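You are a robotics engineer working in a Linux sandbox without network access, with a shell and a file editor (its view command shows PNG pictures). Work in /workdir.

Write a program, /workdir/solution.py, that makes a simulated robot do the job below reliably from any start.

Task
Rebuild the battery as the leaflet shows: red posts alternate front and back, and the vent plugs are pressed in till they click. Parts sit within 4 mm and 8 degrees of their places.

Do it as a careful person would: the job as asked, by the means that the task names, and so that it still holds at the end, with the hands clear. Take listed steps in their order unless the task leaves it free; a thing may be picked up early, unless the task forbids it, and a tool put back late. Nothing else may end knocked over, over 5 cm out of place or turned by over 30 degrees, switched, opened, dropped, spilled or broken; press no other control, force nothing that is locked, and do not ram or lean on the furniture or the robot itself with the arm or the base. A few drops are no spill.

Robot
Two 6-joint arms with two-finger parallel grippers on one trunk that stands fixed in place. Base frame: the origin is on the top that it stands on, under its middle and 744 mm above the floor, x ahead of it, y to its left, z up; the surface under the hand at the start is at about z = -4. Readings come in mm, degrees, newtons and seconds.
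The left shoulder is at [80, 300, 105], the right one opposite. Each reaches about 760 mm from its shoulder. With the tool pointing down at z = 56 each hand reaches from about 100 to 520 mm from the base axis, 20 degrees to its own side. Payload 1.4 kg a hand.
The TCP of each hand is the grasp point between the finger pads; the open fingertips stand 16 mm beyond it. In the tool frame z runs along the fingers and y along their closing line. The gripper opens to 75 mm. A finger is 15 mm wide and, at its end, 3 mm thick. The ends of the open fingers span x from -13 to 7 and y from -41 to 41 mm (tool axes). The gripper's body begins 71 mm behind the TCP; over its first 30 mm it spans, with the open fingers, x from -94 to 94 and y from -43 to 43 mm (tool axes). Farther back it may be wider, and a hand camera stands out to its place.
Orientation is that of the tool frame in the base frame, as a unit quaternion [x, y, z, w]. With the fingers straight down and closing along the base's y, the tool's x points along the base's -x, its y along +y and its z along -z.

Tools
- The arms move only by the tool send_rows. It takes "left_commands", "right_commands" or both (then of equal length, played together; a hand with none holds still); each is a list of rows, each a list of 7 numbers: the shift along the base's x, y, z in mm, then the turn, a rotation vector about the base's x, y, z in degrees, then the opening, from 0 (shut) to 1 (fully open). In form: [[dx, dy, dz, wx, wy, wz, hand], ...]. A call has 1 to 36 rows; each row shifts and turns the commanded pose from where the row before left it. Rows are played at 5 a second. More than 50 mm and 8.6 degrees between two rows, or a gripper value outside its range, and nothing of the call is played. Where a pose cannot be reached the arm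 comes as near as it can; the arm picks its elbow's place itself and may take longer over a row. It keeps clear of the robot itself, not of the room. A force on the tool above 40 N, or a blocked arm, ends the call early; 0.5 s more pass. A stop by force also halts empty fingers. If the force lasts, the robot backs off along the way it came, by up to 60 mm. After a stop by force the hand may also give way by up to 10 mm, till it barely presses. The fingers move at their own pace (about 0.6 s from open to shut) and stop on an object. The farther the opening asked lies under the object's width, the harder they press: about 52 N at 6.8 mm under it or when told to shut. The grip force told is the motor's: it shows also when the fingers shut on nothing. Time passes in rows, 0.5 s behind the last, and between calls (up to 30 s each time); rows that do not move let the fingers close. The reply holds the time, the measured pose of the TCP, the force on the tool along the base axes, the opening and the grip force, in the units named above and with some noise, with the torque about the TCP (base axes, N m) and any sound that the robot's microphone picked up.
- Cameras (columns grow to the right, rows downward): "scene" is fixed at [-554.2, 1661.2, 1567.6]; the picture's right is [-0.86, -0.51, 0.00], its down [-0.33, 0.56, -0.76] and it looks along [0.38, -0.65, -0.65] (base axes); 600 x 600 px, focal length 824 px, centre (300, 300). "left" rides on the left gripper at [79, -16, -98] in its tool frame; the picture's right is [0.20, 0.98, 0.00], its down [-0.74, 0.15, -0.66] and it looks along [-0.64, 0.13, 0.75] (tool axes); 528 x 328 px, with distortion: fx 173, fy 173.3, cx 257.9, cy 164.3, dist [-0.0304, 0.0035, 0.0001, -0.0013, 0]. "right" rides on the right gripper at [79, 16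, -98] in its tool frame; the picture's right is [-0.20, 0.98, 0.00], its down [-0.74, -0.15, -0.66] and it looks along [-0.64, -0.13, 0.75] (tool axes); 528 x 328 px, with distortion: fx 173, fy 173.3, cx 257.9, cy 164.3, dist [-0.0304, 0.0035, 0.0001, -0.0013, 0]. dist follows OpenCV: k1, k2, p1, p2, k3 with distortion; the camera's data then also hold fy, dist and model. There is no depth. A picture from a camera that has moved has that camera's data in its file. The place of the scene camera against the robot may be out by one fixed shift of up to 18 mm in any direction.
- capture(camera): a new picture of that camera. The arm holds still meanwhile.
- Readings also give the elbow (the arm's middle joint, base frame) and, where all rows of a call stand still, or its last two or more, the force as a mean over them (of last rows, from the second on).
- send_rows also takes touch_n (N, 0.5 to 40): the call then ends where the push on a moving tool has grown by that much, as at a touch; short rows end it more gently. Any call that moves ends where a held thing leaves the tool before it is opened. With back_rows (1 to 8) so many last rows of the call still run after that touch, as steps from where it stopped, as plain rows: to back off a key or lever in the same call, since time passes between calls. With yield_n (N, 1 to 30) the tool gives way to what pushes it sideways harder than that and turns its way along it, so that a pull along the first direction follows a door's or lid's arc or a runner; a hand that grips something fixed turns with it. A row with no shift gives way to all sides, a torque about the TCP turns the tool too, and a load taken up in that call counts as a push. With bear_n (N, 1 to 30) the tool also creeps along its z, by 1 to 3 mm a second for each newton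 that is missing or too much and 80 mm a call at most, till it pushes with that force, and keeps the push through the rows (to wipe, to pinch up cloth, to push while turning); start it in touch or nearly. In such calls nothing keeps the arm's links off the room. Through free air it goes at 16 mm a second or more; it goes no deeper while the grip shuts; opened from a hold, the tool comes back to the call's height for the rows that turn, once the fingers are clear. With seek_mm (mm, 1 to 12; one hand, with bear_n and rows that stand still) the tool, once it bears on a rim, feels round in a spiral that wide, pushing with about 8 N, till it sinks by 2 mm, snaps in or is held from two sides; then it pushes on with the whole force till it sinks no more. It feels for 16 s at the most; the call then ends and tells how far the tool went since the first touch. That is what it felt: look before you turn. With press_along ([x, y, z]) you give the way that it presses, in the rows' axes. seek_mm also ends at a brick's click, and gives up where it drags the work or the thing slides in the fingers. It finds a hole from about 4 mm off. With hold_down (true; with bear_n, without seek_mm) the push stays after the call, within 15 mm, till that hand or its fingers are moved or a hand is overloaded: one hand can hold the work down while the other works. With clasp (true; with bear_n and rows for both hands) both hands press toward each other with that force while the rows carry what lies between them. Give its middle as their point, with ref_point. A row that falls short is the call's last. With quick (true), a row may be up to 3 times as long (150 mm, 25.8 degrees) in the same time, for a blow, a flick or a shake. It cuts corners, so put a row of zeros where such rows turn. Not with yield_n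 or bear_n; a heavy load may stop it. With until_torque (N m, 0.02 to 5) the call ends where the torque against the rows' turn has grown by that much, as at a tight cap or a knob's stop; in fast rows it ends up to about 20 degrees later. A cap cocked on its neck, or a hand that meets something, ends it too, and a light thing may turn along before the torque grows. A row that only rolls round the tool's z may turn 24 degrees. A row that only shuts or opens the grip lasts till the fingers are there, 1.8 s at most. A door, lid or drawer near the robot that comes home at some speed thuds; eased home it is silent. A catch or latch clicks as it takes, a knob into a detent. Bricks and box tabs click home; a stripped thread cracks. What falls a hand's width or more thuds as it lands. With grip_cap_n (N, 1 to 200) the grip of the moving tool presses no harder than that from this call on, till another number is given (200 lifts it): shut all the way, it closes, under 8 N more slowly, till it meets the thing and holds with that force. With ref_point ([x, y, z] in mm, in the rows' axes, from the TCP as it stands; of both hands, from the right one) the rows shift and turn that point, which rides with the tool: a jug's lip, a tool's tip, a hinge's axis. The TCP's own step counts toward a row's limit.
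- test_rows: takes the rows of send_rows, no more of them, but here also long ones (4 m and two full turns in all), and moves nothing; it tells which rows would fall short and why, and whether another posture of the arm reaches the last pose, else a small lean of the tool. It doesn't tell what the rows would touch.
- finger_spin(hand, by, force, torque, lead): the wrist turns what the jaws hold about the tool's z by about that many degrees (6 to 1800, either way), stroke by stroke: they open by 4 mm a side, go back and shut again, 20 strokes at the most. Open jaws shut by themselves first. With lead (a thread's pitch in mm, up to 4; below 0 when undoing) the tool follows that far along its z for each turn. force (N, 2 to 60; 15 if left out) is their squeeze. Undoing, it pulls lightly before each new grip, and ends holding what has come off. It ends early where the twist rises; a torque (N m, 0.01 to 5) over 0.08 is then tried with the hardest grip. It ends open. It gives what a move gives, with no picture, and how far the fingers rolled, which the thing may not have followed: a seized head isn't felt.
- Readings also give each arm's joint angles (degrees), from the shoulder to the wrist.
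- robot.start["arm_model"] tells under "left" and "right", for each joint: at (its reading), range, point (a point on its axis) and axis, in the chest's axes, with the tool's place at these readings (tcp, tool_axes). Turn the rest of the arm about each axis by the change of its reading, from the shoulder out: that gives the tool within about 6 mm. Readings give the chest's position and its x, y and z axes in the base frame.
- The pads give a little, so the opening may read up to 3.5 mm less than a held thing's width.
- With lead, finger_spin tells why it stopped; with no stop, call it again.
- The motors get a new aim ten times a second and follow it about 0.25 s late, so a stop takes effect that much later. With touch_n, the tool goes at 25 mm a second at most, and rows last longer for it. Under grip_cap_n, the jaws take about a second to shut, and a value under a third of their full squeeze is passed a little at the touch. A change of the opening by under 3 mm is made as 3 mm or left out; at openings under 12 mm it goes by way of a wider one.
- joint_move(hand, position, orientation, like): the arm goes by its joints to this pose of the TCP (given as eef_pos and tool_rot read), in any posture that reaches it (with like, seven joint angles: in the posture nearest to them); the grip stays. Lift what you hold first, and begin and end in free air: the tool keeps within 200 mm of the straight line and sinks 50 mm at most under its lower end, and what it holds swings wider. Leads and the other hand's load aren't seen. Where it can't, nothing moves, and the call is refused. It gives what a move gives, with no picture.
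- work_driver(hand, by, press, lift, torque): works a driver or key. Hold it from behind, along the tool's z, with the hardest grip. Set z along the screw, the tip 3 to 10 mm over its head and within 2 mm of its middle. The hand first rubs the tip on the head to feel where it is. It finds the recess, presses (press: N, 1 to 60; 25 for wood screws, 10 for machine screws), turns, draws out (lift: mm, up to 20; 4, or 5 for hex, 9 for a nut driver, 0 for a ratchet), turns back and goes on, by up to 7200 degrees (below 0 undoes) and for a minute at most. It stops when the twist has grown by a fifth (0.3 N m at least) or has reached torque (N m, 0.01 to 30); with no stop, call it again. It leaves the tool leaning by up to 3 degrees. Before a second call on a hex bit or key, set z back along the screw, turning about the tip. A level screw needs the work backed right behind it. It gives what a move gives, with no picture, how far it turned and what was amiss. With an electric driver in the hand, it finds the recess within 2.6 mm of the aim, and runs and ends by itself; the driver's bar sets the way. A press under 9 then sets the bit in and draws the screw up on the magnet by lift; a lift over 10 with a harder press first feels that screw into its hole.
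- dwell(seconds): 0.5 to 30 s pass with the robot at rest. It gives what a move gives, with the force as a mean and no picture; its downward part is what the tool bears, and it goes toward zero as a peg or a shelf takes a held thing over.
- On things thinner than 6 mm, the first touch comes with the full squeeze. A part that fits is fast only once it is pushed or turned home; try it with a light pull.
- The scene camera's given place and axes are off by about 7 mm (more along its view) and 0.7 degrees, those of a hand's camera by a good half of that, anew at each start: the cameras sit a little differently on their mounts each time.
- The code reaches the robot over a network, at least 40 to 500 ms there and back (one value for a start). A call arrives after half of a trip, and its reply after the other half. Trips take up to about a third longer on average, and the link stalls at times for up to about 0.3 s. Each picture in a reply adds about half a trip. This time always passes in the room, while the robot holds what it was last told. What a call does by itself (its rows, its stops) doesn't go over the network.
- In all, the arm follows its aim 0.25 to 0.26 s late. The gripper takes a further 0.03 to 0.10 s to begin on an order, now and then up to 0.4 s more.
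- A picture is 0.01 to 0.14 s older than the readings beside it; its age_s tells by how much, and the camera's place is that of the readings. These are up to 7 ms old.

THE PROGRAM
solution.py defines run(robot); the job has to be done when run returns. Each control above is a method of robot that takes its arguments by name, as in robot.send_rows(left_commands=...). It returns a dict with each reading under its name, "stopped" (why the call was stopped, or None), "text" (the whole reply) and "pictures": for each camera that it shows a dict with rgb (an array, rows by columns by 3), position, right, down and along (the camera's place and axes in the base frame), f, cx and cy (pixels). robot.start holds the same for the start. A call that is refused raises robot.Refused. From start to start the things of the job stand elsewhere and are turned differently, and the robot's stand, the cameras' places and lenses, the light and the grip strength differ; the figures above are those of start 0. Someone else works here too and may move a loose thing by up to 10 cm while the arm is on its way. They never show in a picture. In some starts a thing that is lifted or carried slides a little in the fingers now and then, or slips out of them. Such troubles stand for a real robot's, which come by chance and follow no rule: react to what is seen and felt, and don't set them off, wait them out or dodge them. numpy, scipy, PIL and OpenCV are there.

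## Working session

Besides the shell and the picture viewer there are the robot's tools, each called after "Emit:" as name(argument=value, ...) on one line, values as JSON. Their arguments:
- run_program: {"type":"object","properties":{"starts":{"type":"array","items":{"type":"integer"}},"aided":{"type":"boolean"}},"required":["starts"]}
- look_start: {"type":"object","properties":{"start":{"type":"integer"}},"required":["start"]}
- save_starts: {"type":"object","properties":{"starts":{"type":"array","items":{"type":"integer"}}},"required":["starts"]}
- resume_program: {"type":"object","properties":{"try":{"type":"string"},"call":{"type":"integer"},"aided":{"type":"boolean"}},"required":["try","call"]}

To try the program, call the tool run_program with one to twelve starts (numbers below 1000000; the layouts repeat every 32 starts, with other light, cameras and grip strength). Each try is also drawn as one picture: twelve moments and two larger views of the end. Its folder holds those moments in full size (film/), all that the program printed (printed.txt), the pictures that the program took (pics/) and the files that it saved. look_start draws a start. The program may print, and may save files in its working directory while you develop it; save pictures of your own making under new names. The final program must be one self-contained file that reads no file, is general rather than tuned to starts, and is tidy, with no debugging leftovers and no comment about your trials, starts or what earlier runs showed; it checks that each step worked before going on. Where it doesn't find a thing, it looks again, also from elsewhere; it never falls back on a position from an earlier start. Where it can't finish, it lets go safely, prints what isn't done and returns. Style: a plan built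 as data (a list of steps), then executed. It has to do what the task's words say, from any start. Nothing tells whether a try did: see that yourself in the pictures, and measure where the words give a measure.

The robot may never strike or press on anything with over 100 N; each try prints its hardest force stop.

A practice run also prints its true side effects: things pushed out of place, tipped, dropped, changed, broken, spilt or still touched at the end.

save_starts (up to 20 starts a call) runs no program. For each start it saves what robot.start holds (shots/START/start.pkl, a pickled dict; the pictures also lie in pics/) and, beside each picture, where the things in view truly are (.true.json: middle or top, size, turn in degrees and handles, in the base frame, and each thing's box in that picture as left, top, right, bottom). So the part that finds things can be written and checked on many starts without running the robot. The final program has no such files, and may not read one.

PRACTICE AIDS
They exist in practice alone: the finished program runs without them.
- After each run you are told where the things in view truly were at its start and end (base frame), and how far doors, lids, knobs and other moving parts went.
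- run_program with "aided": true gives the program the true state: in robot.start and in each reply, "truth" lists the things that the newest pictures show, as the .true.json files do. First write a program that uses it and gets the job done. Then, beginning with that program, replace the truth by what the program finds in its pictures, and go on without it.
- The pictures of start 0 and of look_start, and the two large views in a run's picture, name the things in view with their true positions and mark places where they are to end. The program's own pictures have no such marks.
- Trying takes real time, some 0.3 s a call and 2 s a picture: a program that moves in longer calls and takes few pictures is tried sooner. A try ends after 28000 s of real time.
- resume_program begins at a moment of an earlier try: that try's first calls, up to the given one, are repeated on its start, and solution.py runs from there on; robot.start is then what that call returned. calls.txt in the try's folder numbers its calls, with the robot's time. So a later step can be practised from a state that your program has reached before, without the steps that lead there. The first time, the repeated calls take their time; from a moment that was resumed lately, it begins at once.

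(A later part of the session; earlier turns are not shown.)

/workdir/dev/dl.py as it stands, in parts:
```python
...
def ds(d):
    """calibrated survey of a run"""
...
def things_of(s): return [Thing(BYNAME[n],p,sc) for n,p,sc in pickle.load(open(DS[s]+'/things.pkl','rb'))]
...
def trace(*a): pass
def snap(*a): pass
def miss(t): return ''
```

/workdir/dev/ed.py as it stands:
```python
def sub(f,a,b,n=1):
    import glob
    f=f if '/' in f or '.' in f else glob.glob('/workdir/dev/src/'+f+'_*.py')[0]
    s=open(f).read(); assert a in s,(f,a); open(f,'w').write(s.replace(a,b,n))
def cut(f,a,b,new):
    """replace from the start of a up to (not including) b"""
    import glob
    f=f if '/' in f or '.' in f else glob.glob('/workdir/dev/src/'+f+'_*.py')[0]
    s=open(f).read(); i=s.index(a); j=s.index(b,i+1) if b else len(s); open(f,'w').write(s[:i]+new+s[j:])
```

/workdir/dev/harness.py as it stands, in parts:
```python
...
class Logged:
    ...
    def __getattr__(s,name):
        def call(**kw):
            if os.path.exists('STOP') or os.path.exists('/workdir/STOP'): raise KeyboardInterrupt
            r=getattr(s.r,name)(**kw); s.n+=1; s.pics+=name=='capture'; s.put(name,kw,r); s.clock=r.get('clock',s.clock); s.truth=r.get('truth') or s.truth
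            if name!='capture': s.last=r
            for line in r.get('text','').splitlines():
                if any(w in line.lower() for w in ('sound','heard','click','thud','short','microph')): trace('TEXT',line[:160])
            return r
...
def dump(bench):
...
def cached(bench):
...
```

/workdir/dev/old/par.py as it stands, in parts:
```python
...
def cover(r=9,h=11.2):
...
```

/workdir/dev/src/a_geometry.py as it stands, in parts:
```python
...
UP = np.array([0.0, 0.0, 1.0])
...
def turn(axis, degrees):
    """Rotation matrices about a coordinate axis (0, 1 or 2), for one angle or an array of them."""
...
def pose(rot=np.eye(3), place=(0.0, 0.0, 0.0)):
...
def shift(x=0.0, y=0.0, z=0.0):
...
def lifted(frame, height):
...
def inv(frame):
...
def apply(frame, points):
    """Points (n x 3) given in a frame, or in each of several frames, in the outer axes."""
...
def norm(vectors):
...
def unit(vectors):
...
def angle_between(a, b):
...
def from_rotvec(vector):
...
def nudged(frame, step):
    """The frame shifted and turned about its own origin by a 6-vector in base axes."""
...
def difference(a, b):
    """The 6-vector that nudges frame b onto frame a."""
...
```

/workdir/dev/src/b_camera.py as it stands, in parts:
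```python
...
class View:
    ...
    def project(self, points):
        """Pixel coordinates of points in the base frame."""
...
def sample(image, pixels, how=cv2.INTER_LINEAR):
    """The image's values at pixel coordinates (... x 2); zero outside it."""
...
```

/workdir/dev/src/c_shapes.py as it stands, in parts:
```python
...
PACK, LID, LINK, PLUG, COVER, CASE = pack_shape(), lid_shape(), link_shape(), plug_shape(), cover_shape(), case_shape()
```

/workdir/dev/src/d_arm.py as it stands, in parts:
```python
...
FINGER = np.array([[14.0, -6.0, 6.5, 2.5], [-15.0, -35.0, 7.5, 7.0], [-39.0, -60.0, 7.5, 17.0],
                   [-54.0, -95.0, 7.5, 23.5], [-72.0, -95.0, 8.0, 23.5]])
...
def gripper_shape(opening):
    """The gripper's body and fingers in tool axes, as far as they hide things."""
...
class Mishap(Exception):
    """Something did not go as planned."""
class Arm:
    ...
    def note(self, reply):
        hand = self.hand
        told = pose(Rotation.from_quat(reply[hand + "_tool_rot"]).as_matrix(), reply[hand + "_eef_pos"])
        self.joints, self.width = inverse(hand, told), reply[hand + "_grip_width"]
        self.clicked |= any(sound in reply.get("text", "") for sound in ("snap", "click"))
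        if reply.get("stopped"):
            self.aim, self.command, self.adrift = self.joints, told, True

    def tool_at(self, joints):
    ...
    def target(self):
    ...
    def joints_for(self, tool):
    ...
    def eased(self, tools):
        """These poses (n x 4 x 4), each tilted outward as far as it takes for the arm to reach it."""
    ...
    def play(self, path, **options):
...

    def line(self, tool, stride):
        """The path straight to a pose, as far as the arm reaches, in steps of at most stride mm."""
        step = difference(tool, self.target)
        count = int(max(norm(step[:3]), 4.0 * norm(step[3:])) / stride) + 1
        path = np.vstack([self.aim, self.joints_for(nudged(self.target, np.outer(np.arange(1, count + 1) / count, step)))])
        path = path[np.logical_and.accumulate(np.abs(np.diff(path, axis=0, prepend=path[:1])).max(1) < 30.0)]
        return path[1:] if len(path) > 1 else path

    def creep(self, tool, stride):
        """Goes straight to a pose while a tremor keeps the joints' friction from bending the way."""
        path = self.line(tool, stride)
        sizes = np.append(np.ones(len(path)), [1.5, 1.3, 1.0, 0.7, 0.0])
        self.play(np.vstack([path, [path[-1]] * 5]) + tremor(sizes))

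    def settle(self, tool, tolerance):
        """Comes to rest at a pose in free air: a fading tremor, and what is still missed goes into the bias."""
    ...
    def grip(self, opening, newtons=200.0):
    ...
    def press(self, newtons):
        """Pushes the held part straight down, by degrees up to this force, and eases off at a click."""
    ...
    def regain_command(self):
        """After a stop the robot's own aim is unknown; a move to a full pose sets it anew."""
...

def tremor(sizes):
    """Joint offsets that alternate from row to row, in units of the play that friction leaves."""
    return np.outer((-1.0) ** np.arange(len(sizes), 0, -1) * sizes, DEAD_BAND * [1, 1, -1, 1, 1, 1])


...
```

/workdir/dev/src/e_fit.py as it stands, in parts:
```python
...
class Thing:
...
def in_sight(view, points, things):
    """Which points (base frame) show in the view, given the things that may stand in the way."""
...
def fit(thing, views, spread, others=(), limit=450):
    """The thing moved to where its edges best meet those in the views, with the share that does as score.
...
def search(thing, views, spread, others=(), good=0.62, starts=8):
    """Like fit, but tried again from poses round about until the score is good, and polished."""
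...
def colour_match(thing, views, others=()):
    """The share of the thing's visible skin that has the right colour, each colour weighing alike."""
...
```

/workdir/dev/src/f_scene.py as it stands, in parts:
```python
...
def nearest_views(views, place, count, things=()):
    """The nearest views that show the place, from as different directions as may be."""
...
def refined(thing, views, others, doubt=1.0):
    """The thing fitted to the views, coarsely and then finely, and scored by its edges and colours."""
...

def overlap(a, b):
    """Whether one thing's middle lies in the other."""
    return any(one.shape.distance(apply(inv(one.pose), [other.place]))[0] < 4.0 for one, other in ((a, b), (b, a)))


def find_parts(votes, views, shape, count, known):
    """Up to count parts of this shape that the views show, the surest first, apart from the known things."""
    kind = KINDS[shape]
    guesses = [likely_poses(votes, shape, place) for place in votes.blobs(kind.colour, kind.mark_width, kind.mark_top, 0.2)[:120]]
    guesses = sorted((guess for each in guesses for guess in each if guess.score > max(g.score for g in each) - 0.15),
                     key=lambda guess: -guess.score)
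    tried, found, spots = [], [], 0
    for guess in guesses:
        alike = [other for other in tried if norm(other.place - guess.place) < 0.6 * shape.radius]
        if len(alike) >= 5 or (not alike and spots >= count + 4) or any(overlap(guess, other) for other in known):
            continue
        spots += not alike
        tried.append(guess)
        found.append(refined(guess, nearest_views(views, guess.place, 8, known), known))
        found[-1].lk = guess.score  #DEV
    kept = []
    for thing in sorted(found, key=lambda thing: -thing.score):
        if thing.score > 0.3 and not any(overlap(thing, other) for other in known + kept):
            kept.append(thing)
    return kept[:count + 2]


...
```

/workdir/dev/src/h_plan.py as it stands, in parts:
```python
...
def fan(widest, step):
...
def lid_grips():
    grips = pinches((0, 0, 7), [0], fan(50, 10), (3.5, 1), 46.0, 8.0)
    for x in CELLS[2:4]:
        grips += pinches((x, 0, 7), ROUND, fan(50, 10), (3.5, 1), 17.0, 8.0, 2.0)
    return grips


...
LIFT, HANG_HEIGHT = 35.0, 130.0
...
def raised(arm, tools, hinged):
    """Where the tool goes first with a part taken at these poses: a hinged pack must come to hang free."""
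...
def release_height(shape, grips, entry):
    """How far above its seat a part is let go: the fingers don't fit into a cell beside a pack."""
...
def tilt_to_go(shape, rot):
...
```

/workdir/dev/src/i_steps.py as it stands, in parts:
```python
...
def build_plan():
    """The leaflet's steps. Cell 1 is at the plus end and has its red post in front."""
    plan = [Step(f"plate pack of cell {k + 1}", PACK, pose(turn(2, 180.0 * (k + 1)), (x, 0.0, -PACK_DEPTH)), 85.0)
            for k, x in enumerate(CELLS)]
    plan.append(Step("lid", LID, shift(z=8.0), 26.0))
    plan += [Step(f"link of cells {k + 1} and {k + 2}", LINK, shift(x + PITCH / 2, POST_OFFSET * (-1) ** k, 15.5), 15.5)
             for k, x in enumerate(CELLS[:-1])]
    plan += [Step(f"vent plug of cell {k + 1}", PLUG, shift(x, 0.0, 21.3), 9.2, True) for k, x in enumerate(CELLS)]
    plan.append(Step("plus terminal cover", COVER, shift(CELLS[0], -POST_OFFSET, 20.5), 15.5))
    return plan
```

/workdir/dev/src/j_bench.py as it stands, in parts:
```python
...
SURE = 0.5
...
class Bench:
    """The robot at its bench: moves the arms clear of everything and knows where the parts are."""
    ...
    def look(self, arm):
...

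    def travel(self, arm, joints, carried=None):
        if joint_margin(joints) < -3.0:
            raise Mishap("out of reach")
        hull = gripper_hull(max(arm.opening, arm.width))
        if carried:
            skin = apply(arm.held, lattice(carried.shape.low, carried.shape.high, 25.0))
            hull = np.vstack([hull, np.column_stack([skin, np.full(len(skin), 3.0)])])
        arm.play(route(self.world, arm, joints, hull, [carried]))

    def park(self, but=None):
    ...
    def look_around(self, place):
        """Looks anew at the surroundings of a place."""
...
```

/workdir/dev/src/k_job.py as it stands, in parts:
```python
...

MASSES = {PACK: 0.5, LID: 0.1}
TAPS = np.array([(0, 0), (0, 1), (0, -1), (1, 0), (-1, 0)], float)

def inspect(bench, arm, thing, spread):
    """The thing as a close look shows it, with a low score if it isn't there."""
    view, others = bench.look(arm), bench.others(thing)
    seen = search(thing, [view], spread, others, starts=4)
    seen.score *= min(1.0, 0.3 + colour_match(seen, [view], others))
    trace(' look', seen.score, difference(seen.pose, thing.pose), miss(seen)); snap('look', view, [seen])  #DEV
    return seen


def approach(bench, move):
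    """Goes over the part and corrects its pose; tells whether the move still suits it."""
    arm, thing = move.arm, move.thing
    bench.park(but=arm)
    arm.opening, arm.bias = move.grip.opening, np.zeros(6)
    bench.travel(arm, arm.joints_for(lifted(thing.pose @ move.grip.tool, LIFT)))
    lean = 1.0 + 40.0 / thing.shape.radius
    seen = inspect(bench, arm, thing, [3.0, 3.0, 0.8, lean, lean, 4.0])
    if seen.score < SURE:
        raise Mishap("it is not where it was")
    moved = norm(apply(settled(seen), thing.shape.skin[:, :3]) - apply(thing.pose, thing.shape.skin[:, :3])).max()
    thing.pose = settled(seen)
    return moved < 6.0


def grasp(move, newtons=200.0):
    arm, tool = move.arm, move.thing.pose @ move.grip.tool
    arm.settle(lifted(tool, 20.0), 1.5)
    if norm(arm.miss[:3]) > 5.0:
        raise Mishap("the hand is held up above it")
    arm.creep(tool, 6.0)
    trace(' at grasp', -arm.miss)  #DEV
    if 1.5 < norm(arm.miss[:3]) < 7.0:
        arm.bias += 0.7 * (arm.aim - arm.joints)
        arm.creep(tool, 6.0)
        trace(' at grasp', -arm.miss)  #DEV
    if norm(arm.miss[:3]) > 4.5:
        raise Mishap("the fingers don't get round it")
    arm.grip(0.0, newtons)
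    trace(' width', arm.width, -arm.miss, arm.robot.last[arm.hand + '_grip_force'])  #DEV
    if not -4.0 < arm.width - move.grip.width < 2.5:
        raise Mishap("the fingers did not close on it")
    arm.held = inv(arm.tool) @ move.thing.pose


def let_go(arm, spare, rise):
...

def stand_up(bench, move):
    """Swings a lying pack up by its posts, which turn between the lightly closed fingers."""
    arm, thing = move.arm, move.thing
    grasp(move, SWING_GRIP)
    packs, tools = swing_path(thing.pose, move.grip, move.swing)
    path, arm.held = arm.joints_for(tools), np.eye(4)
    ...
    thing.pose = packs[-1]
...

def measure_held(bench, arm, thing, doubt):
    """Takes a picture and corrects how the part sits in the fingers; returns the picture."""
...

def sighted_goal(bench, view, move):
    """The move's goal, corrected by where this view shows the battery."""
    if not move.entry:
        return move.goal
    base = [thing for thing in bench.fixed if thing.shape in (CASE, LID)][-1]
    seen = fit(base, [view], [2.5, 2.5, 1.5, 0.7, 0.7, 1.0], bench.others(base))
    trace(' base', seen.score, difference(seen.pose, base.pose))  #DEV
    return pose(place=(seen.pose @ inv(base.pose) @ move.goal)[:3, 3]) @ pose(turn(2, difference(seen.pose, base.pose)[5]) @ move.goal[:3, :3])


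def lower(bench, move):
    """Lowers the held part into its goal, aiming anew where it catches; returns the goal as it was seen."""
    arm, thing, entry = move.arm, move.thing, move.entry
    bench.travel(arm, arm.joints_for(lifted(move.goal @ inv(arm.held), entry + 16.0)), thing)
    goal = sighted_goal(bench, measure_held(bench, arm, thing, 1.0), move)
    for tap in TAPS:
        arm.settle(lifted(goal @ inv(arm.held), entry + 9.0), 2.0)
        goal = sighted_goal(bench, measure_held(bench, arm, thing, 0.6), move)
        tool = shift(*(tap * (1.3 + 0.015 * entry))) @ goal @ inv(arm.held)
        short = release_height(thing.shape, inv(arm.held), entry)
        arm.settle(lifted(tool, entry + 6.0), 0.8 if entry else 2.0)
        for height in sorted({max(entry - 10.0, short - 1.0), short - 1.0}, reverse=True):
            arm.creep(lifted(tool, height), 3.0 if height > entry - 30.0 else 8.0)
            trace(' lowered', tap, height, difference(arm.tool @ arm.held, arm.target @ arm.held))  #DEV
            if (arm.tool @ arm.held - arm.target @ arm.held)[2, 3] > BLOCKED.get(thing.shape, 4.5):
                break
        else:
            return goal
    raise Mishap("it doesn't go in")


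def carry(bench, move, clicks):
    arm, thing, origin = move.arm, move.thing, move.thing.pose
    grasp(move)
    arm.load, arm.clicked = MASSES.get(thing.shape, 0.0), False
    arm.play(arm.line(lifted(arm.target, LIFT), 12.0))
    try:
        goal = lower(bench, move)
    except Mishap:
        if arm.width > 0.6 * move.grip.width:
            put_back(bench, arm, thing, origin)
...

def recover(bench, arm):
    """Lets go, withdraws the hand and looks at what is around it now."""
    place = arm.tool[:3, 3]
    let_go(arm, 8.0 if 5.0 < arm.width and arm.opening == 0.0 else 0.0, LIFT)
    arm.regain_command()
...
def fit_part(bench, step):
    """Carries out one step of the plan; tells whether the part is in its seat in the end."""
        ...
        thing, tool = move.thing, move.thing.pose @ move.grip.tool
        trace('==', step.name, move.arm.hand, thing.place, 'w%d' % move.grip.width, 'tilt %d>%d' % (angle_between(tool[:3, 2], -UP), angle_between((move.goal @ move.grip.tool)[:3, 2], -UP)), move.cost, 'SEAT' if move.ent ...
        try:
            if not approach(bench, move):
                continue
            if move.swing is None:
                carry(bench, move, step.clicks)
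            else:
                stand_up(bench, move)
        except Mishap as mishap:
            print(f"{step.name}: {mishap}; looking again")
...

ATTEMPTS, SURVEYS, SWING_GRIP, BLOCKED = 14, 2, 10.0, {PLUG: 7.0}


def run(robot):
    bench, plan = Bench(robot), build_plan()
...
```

```bash
cd /workdir/dev; python3 - <<'EOF'
from ed import *
sub('h','fan(50, 10), (3.5, 1), 46.0','fan(50, 10), (3.5, 1.5, -0.5), 46.0'); sub('h','ROUND, fan(50, 10), (3.5, 1), 17.0','ROUND[2:7], fan(50, 10), (3.5, 1.5, -0.5), 17.0')
sub('j','def travel(self, arm, joints, carried=None):','def travel(self, arm, joints, carried=None, pendant=False):')
sub('j','        if carried:\n','        if carried and not pendant:\n'); sub('j','hull, [carried]))','hull, [carried], pendant))')
sub('f','''def overlap(a, b):''','''def upended(thing):
    """The same plug or cover, the other way up."""
    middle = shift(z=4.2 * (thing.shape is PLUG))
    return Thing(thing.shape, thing.pose @ middle @ pose(turn(0, 180.0)) @ inv(middle), thing.score)


def hollowness(cover, views, others):
    """How surely the cover's lower end looks open (above 0) or closed: whether its middle is darker than its rim."""
    spokes, evidence = turn(2, np.arange(0.0, 360.0, 30.0))[..., 0], 0.0
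    points = apply(cover.pose, np.vstack([2.5 * spokes, 7.0 * spokes]) - 10.6 * UP)
    for view in views:
        sight = view.pose[:3, 3] - points[0]
        if unit(sight) @ -cover.pose[:3, 2] > 0.3 and in_sight(view, points, others).all():
            middle, rim = np.median(np.log(sample(view.rgb, view.project(points))[:, 0] + 6.0).reshape(2, -1), 1)
            evidence += (rim - middle - 0.1) * (sight @ cover.pose[:3, 2] / norm(sight) ** 2) ** 2
    return evidence


def right_way_up(thing, views, others):
    """A plug or cover as fitted, or upended if that suits the views better."""
    if thing.shape is COVER:
        return max(thing, upended(thing), key=lambda cover: hollowness(cover, views, others))
    if thing.shape is PLUG:
        other = refined(upended(thing), views, others, 0.5)
        return other if other.score > refined(thing, views, others, 0.5).score + 0.04 else thing
    return thing


def overlap(a, b):''')
sub('f','''            kept.append(thing)
''','''            kept.append(right_way_up(thing, nearest_views(views, thing.place, 12, known), known))
''')
cut('k','def inspect','def approach','''def inspect(bench, arm, thing):
    """The thing as a close look shows it, with a low score if it isn't there."""
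    views, others, lean = [bench.look(arm)], bench.others(thing), 1.0 + 40.0 / thing.shape.radius
    seen = search(thing, views, [3.0, 3.0, 0.8, lean, lean, 4.0], others, starts=4)
    seen.score *= min(1.0, 0.3 + colour_match(seen, views, others))
    trace(' look', seen.score, difference(seen.pose, thing.pose), miss(seen)); snap('look', views[0], [seen])  #DEV
    return right_way_up(seen, views, others) if abs(seen.pose[2, 2]) > 0.7 else seen


''')
sub('k','''    lean = 1.0 + 40.0 / thing.shape.radius
    seen = inspect(bench, arm, thing, [3.0, 3.0, 0.8, lean, lean, 4.0])
''','''    seen = inspect(bench, arm, thing)
''')
sub('k','def grasp(move, newtons=200.0):','def grasp(move):'); sub('k','arm.grip(0.0, newtons)','arm.grip(0.0, HINGE_SQUEEZE if move.grip.hinged else 200.0)')
sub('k','arm.held = inv(arm.tool) @ move.thing.pose\n','arm.held = inv(arm.tool) @ tool @ inv(move.grip.final)\n')
cut('k','def stand_up','def sighted_goal','''def measure_held(bench, move, doubt):
    """Takes a picture and corrects how the part sits in the fingers; returns the picture."""
    arm, thing = move.arm, move.thing
    view = bench.look(arm)
    tool, unmasked = arm.tool_at(view.joints), copy(view)
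    unmasked.clear, gripper = np.ones_like(view.clear), [Thing(gripper_shape(arm.width), tool)]
    spread = np.kron(np.eye(2), tool[:3, :3]) @ np.diag([1.5, 1.5, 1.5, 1.5, 6.0 if move.grip.hinged else 2.5, 2.0])
    hinge = shift(z=FINGER[0, 0] - 8.0)
    for scale, swings in ((doubt, fan(12, 12)), (2.5, fan(84, 14))):
        guesses = tool @ hinge @ pose(turn(1, swings if move.grip.hinged else [0.0])) @ inv(hinge) @ arm.held
        seen = max((search(Thing(thing.shape, guess), [unmasked], scale * spread, gripper, starts=8 // len(guesses))
                    for guess in guesses), key=lambda each: each.score)
        trace(' held', seen.score, difference(inv(tool) @ seen.pose, arm.held), miss(seen), arm.width); snap('held', unmasked, [seen])  #DEV
        if seen.score > 0.47:
            arm.held, thing.pose = inv(tool) @ seen.pose, seen.pose
            return view
    raise Mishap("it doesn't sit right in the fingers")


''')
cut('k','def sighted_goal','def recover','''def sighted_goal(bench, view, move):
    """The move's goal, corrected by where this view shows the battery."""
    base = [thing for thing in bench.fixed if thing.shape in (CASE, LID)][-1]
    seen = fit(base, [view], [2.5, 2.5, 1.5, 0.5, 0.5, 1.0], bench.others(base))
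    trace(' base', seen.score, difference(seen.pose, base.pose))  #DEV
    return pose(turn(2, difference(seen.pose, base.pose)[5]) @ move.goal[:3, :3], (seen.pose @ inv(base.pose) @ move.goal)[:3, 3])


def insert(bench, move):
    """Lowers the held part into its seat, aiming anew where it catches."""
    arm, thing, entry = move.arm, move.thing, move.entry
    bench.travel(arm, arm.joints_for(lifted(move.goal @ inv(arm.held), entry + 16.0)), thing)
    goal = sighted_goal(bench, measure_held(bench, move, 1.0), move)
    for tap in TAPS:
        arm.settle(lifted(goal @ inv(arm.held), entry + 9.0), 2.0)
        goal = sighted_goal(bench, measure_held(bench, move, 0.6), move)
        tool = shift(*(tap * (1.3 + 0.015 * entry))) @ goal @ inv(arm.held)
        lowest = release_height(thing.shape, inv(arm.held), entry) - 1.0
        arm.settle(lifted(tool, entry + 6.0), 0.8)
        for height in [entry - 10.0] * (entry > 20.0) + [lowest]:
            arm.creep(lifted(tool, height), 3.0 if height > entry - 30.0 else 8.0)
            trace(' lowered', tap, height, difference(arm.tool @ arm.held, arm.target @ arm.held))  #DEV
            if (arm.tool @ arm.held - arm.target @ arm.held)[2, 3] > 6.0:
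                break
        else:
            return
    raise Mishap("it doesn't go in")


def put_down(bench, move, goal):
    """Sets the held part on the bench: its lowest corner first, about which it is then turned level."""
    arm, corners = move.arm, move.thing.shape.edges[:, :3]
    above = arm.eased(lifted(goal[None] @ inv(arm.held), 30.0))[0]
    bench.travel(arm, arm.joints_for(above), move.thing, move.grip.hinged)
    arm.settle(above, 4.0)
    measure_held(bench, move, 1.0)
    hanging = (arm.target @ arm.held)[:3, :3]
    askew = unit(np.cross(goal[:3, 2], hanging[:, 2])) * angle_between(goal[:3, 2], hanging[:, 2])
    goal = pose(from_rotvec(-askew) @ hanging, goal[:3, 3])
    pivot = pose(place=apply(goal, corners)[np.argmin(corners @ hanging[2])])
    turns = np.outer(np.linspace(1.0, 0.0, int(norm(askew) / 2.5) + 2), np.append(np.zeros(3), askew))
    tools = nudged(pivot, turns) @ inv(pivot) @ goal @ inv(arm.held)
    arm.creep(lifted(tools[0], -1.0), 4.0)
    arm.load = 0.0
    arm.play(reachable(arm.aim, arm.joints_for(tools)))
    move.thing.pose = goal
    trace(' put down', askew, -arm.miss, miss(move.thing))  #DEV


def carry(bench, move):
    """Takes the part to its goal. Where it won't go into its seat, it is put back."""
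    arm, thing, origin = move.arm, move.thing, move.thing.pose
    grasp(move)
    arm.load, arm.clicked = MASSES.get(thing.shape, 0.0), False
    arm.play(arm.line(raised(arm, arm.target[None], move.grip.hinged)[0], 5.0 if move.grip.hinged else 10.0))
    if move.grip.hinged: trace(' hoisted', arm.width, miss(Thing(PACK, lifted(arm.tool, -50.))))  #DEV
    if not move.entry:
        put_down(bench, move, move.goal)
        let_go(arm, move.grip.opening - move.grip.width, LIFT)
        return
    try:
        insert(bench, move)
    except Mishap:
        if arm.holding:
            arm.play(arm.line(lifted(arm.target, 20.0), 12.0))
            arm.regain_command()
            put_down(bench, move, origin)
        raise
    if thing.shape in (PLUG, COVER):
        arm.press(30.0)
    thing.pose = move.goal
    let_go(arm, 6.0, max(LIFT, move.entry - 30.0))
    view, others = bench.look(arm), bench.others(thing)
    goal = sighted_goal(bench, view, move)
    seen = search(Thing(thing.shape, goal), [view], [1.2, 1.2, 3.0, 2.0, 2.0, 2.0], others, starts=4)
    trace(' after', seen.score, difference(seen.pose, goal), miss(thing), arm.clicked); snap('after', view, [seen])  #DEV
    if not arm.clicked:
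        if seen.score < SURE:
            raise Mishap("it is not where it was put")
        thing.pose = move.goal @ inv(goal) @ seen.pose


''')
sub('k','8.0 if 5.0 < arm.width and arm.opening == 0.0 else 0.0','8.0 * arm.holding')
sub('k','''            if not approach(bench, move):
                continue
            if move.swing is None:
                carry(bench, move, step.clicks)
            else:
                stand_up(bench, move)
''','''            if approach(bench, move):
                carry(bench, move)
                if not move.entry and tilt_to_go(step.shape, move.goal) > 1.0:
                    bench.things.remove(thing)
                    bench.look_around(thing.place)
''')
sub('k',"""(move.goal @ move.grip.tool)[:3, 2], -UP)), move.cost, 'SEAT' if move.entry else 'relay' if move.swing is None else 'swing%.1f' % move.swing)""","""(move.goal @ move.grip.final)[:3, 2], -UP)), move.cost, 'SEAT' if move.entry else 'hoist' if move.grip.hinged else 'relay')""")
sub('k','ATTEMPTS, SURVEYS, SWING_GRIP, BLOCKED = 14, 2, 10.0, {PLUG: 7.0}\n\n\n',''); sub('k','MASSES = ','ATTEMPTS, SURVEYS, HINGE_SQUEEZE = 14, 2, 30.0\nMASSES = ')
cut('d','    def line(self','    def creep','''    def line(self, tool, stride):
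        """The path straight to a pose, as far as the arm reaches, in steps of at most stride mm."""
        step = difference(tool, self.target)
        count = int(max(norm(step[:3]), 4.0 * norm(step[3:])) / stride) + 1
        return reachable(self.aim, self.joints_for(nudged(self.target, np.outer(np.arange(1, count + 1) / count, step))))

''')
sub('d','def tremor(sizes):','''def reachable(start, path):
    """The path up to where it jumps or leaves the arm's reach."""
    path = np.vstack([start, path])
    path = path[np.logical_and.accumulate(np.abs(np.diff(path, axis=0, prepend=path[:1])).max(1) < 30.0)]
    return path[1:] if len(path) > 1 else path


def tremor(sizes):''')
sub('d','''        self.clicked |=''','''        self.holding = self.width > 4.0 and reply[hand + "_grip_force"] > 10.0
        self.clicked |=''')
sub('i','21.3), 9.2','22.0), 9.2')
sub('harness.py',"if os.path.exists('STOP') or os.path.exists('/workdir/STOP'): raise KeyboardInterrupt","if s.n>LIMIT: raise KeyboardInterrupt")
EOF
cat > x3.py <<'EOF'
LIMIT=620; ATTEMPTS=6; SURVEYS=1
def run(robot):
    robot=Logged(robot); bench=Bench(robot); s=cached(bench); plan=build_plan()
    try:
        while plan and fit_part(bench, plan[0]): trace('DONE',plan.pop(0).name); dump(bench)
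        bench.park()
    except BaseException: trace(traceback.format_exc())
    dump(bench); print('left',len(plan),'cpu %.0f'%time.process_time(),'MB',resource.getrusage(0).ru_maxrss//1024)
EOF
python3 q7.py 0 5 20; cat > q16.py <<'EOF'
from dl import *
for s in (0,5,7,16,22,31,3):
    vs,cal,G=ds(s); th=things_of(s); o=''
    for t in th:
        if t.shape in (COVER,PLUG):
            ot=[x for x in th if x is not t]; w=nearest_views(vs,t.place,12,ot)
            if t.shape is COVER: o+=' cover(%d) %.1f %.1f'%(angle_between(t.pose[:3,2],UP),1e5*hollowness(t,w,ot),1e5*hollowness(upended(t),w,ot))
            else: o+=' (%d)%.2f/%.2f'%(angle_between(t.pose[:3,2],UP),refined(t,w,ot,.5).score,refined(upended(t),w,ot,.5).score)
    print(s,o)
EOF
python3 q16.py
```

```text
== 0 . . . . . pa(0)l23:45>44/16 li(6)r17:37>40/14 . . . . . . . . . . pl(180)r17:30>35/4+pl(90)l17:29>59/15 .
== 5 . . . . pa(0)l23:20>19/2+pa(0)l23:10>10/5 pa(89)l59:30>0/7+pa(0)l23:10>10/6 . . . . . li(0)r45:40>40/14 . . . . . pl(90)l17:45>45/12 co(89)r17:30>60/18
== 20 . . . . pa(0)l23:40>40/8+pa(0)l23:10>9/4 pa(0)l23:40>40/7+pa(0)l23:10>9/4 . . . . . li(90)l45:30>35/6+li(0)l45:10>9/4 . . . . . . .
0  (5)0.84/0.70 (5)0.79/0.69 (2)0.78/0.68 (0)0.78/0.68 (2)0.77/0.67 (177)0.61/0.53 cover(1) 0.0 -1.1
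5  (0)0.82/0.69 (3)0.81/0.69 (2)0.80/0.68 (2)0.81/0.68 (6)0.79/0.68 (92)0.73/0.53 cover(82) 0.0 -0.0
7  (5)0.81/0.69 (151)0.78/0.68 (4)0.78/0.67 (4)0.79/0.66 (4)0.78/0.67 (7)0.78/0.67 cover(4) 0.0 -1.2
16  (1)0.84/0.71 (1)0.85/0.71 (1)0.81/0.70 (2)0.80/0.70 (6)0.82/0.71 (2)0.81/0.68 cover(0) 0.0 -1.4
22  (1)0.84/0.72 (0)0.82/0.72 (2)0.83/0.71 (5)0.81/0.70 (2)0.82/0.71 (175)0.83/0.58 cover(0) 0.0 -1.1
31  (7)0.77/0.66 (3)0.78/0.66 (3)0.75/0.66 (3)0.75/0.68 (1)0.77/0.66 (88)0.75/0.60 cover(1) 0.0 -1.1
3  (4)0.82/0.69 (1)0.76/0.67 (0)0.78/0.67 (4)0.77/0.67 (4)0.78/0.67 (4)0.80/0.68 cover(0) 0.0 -1.2
```

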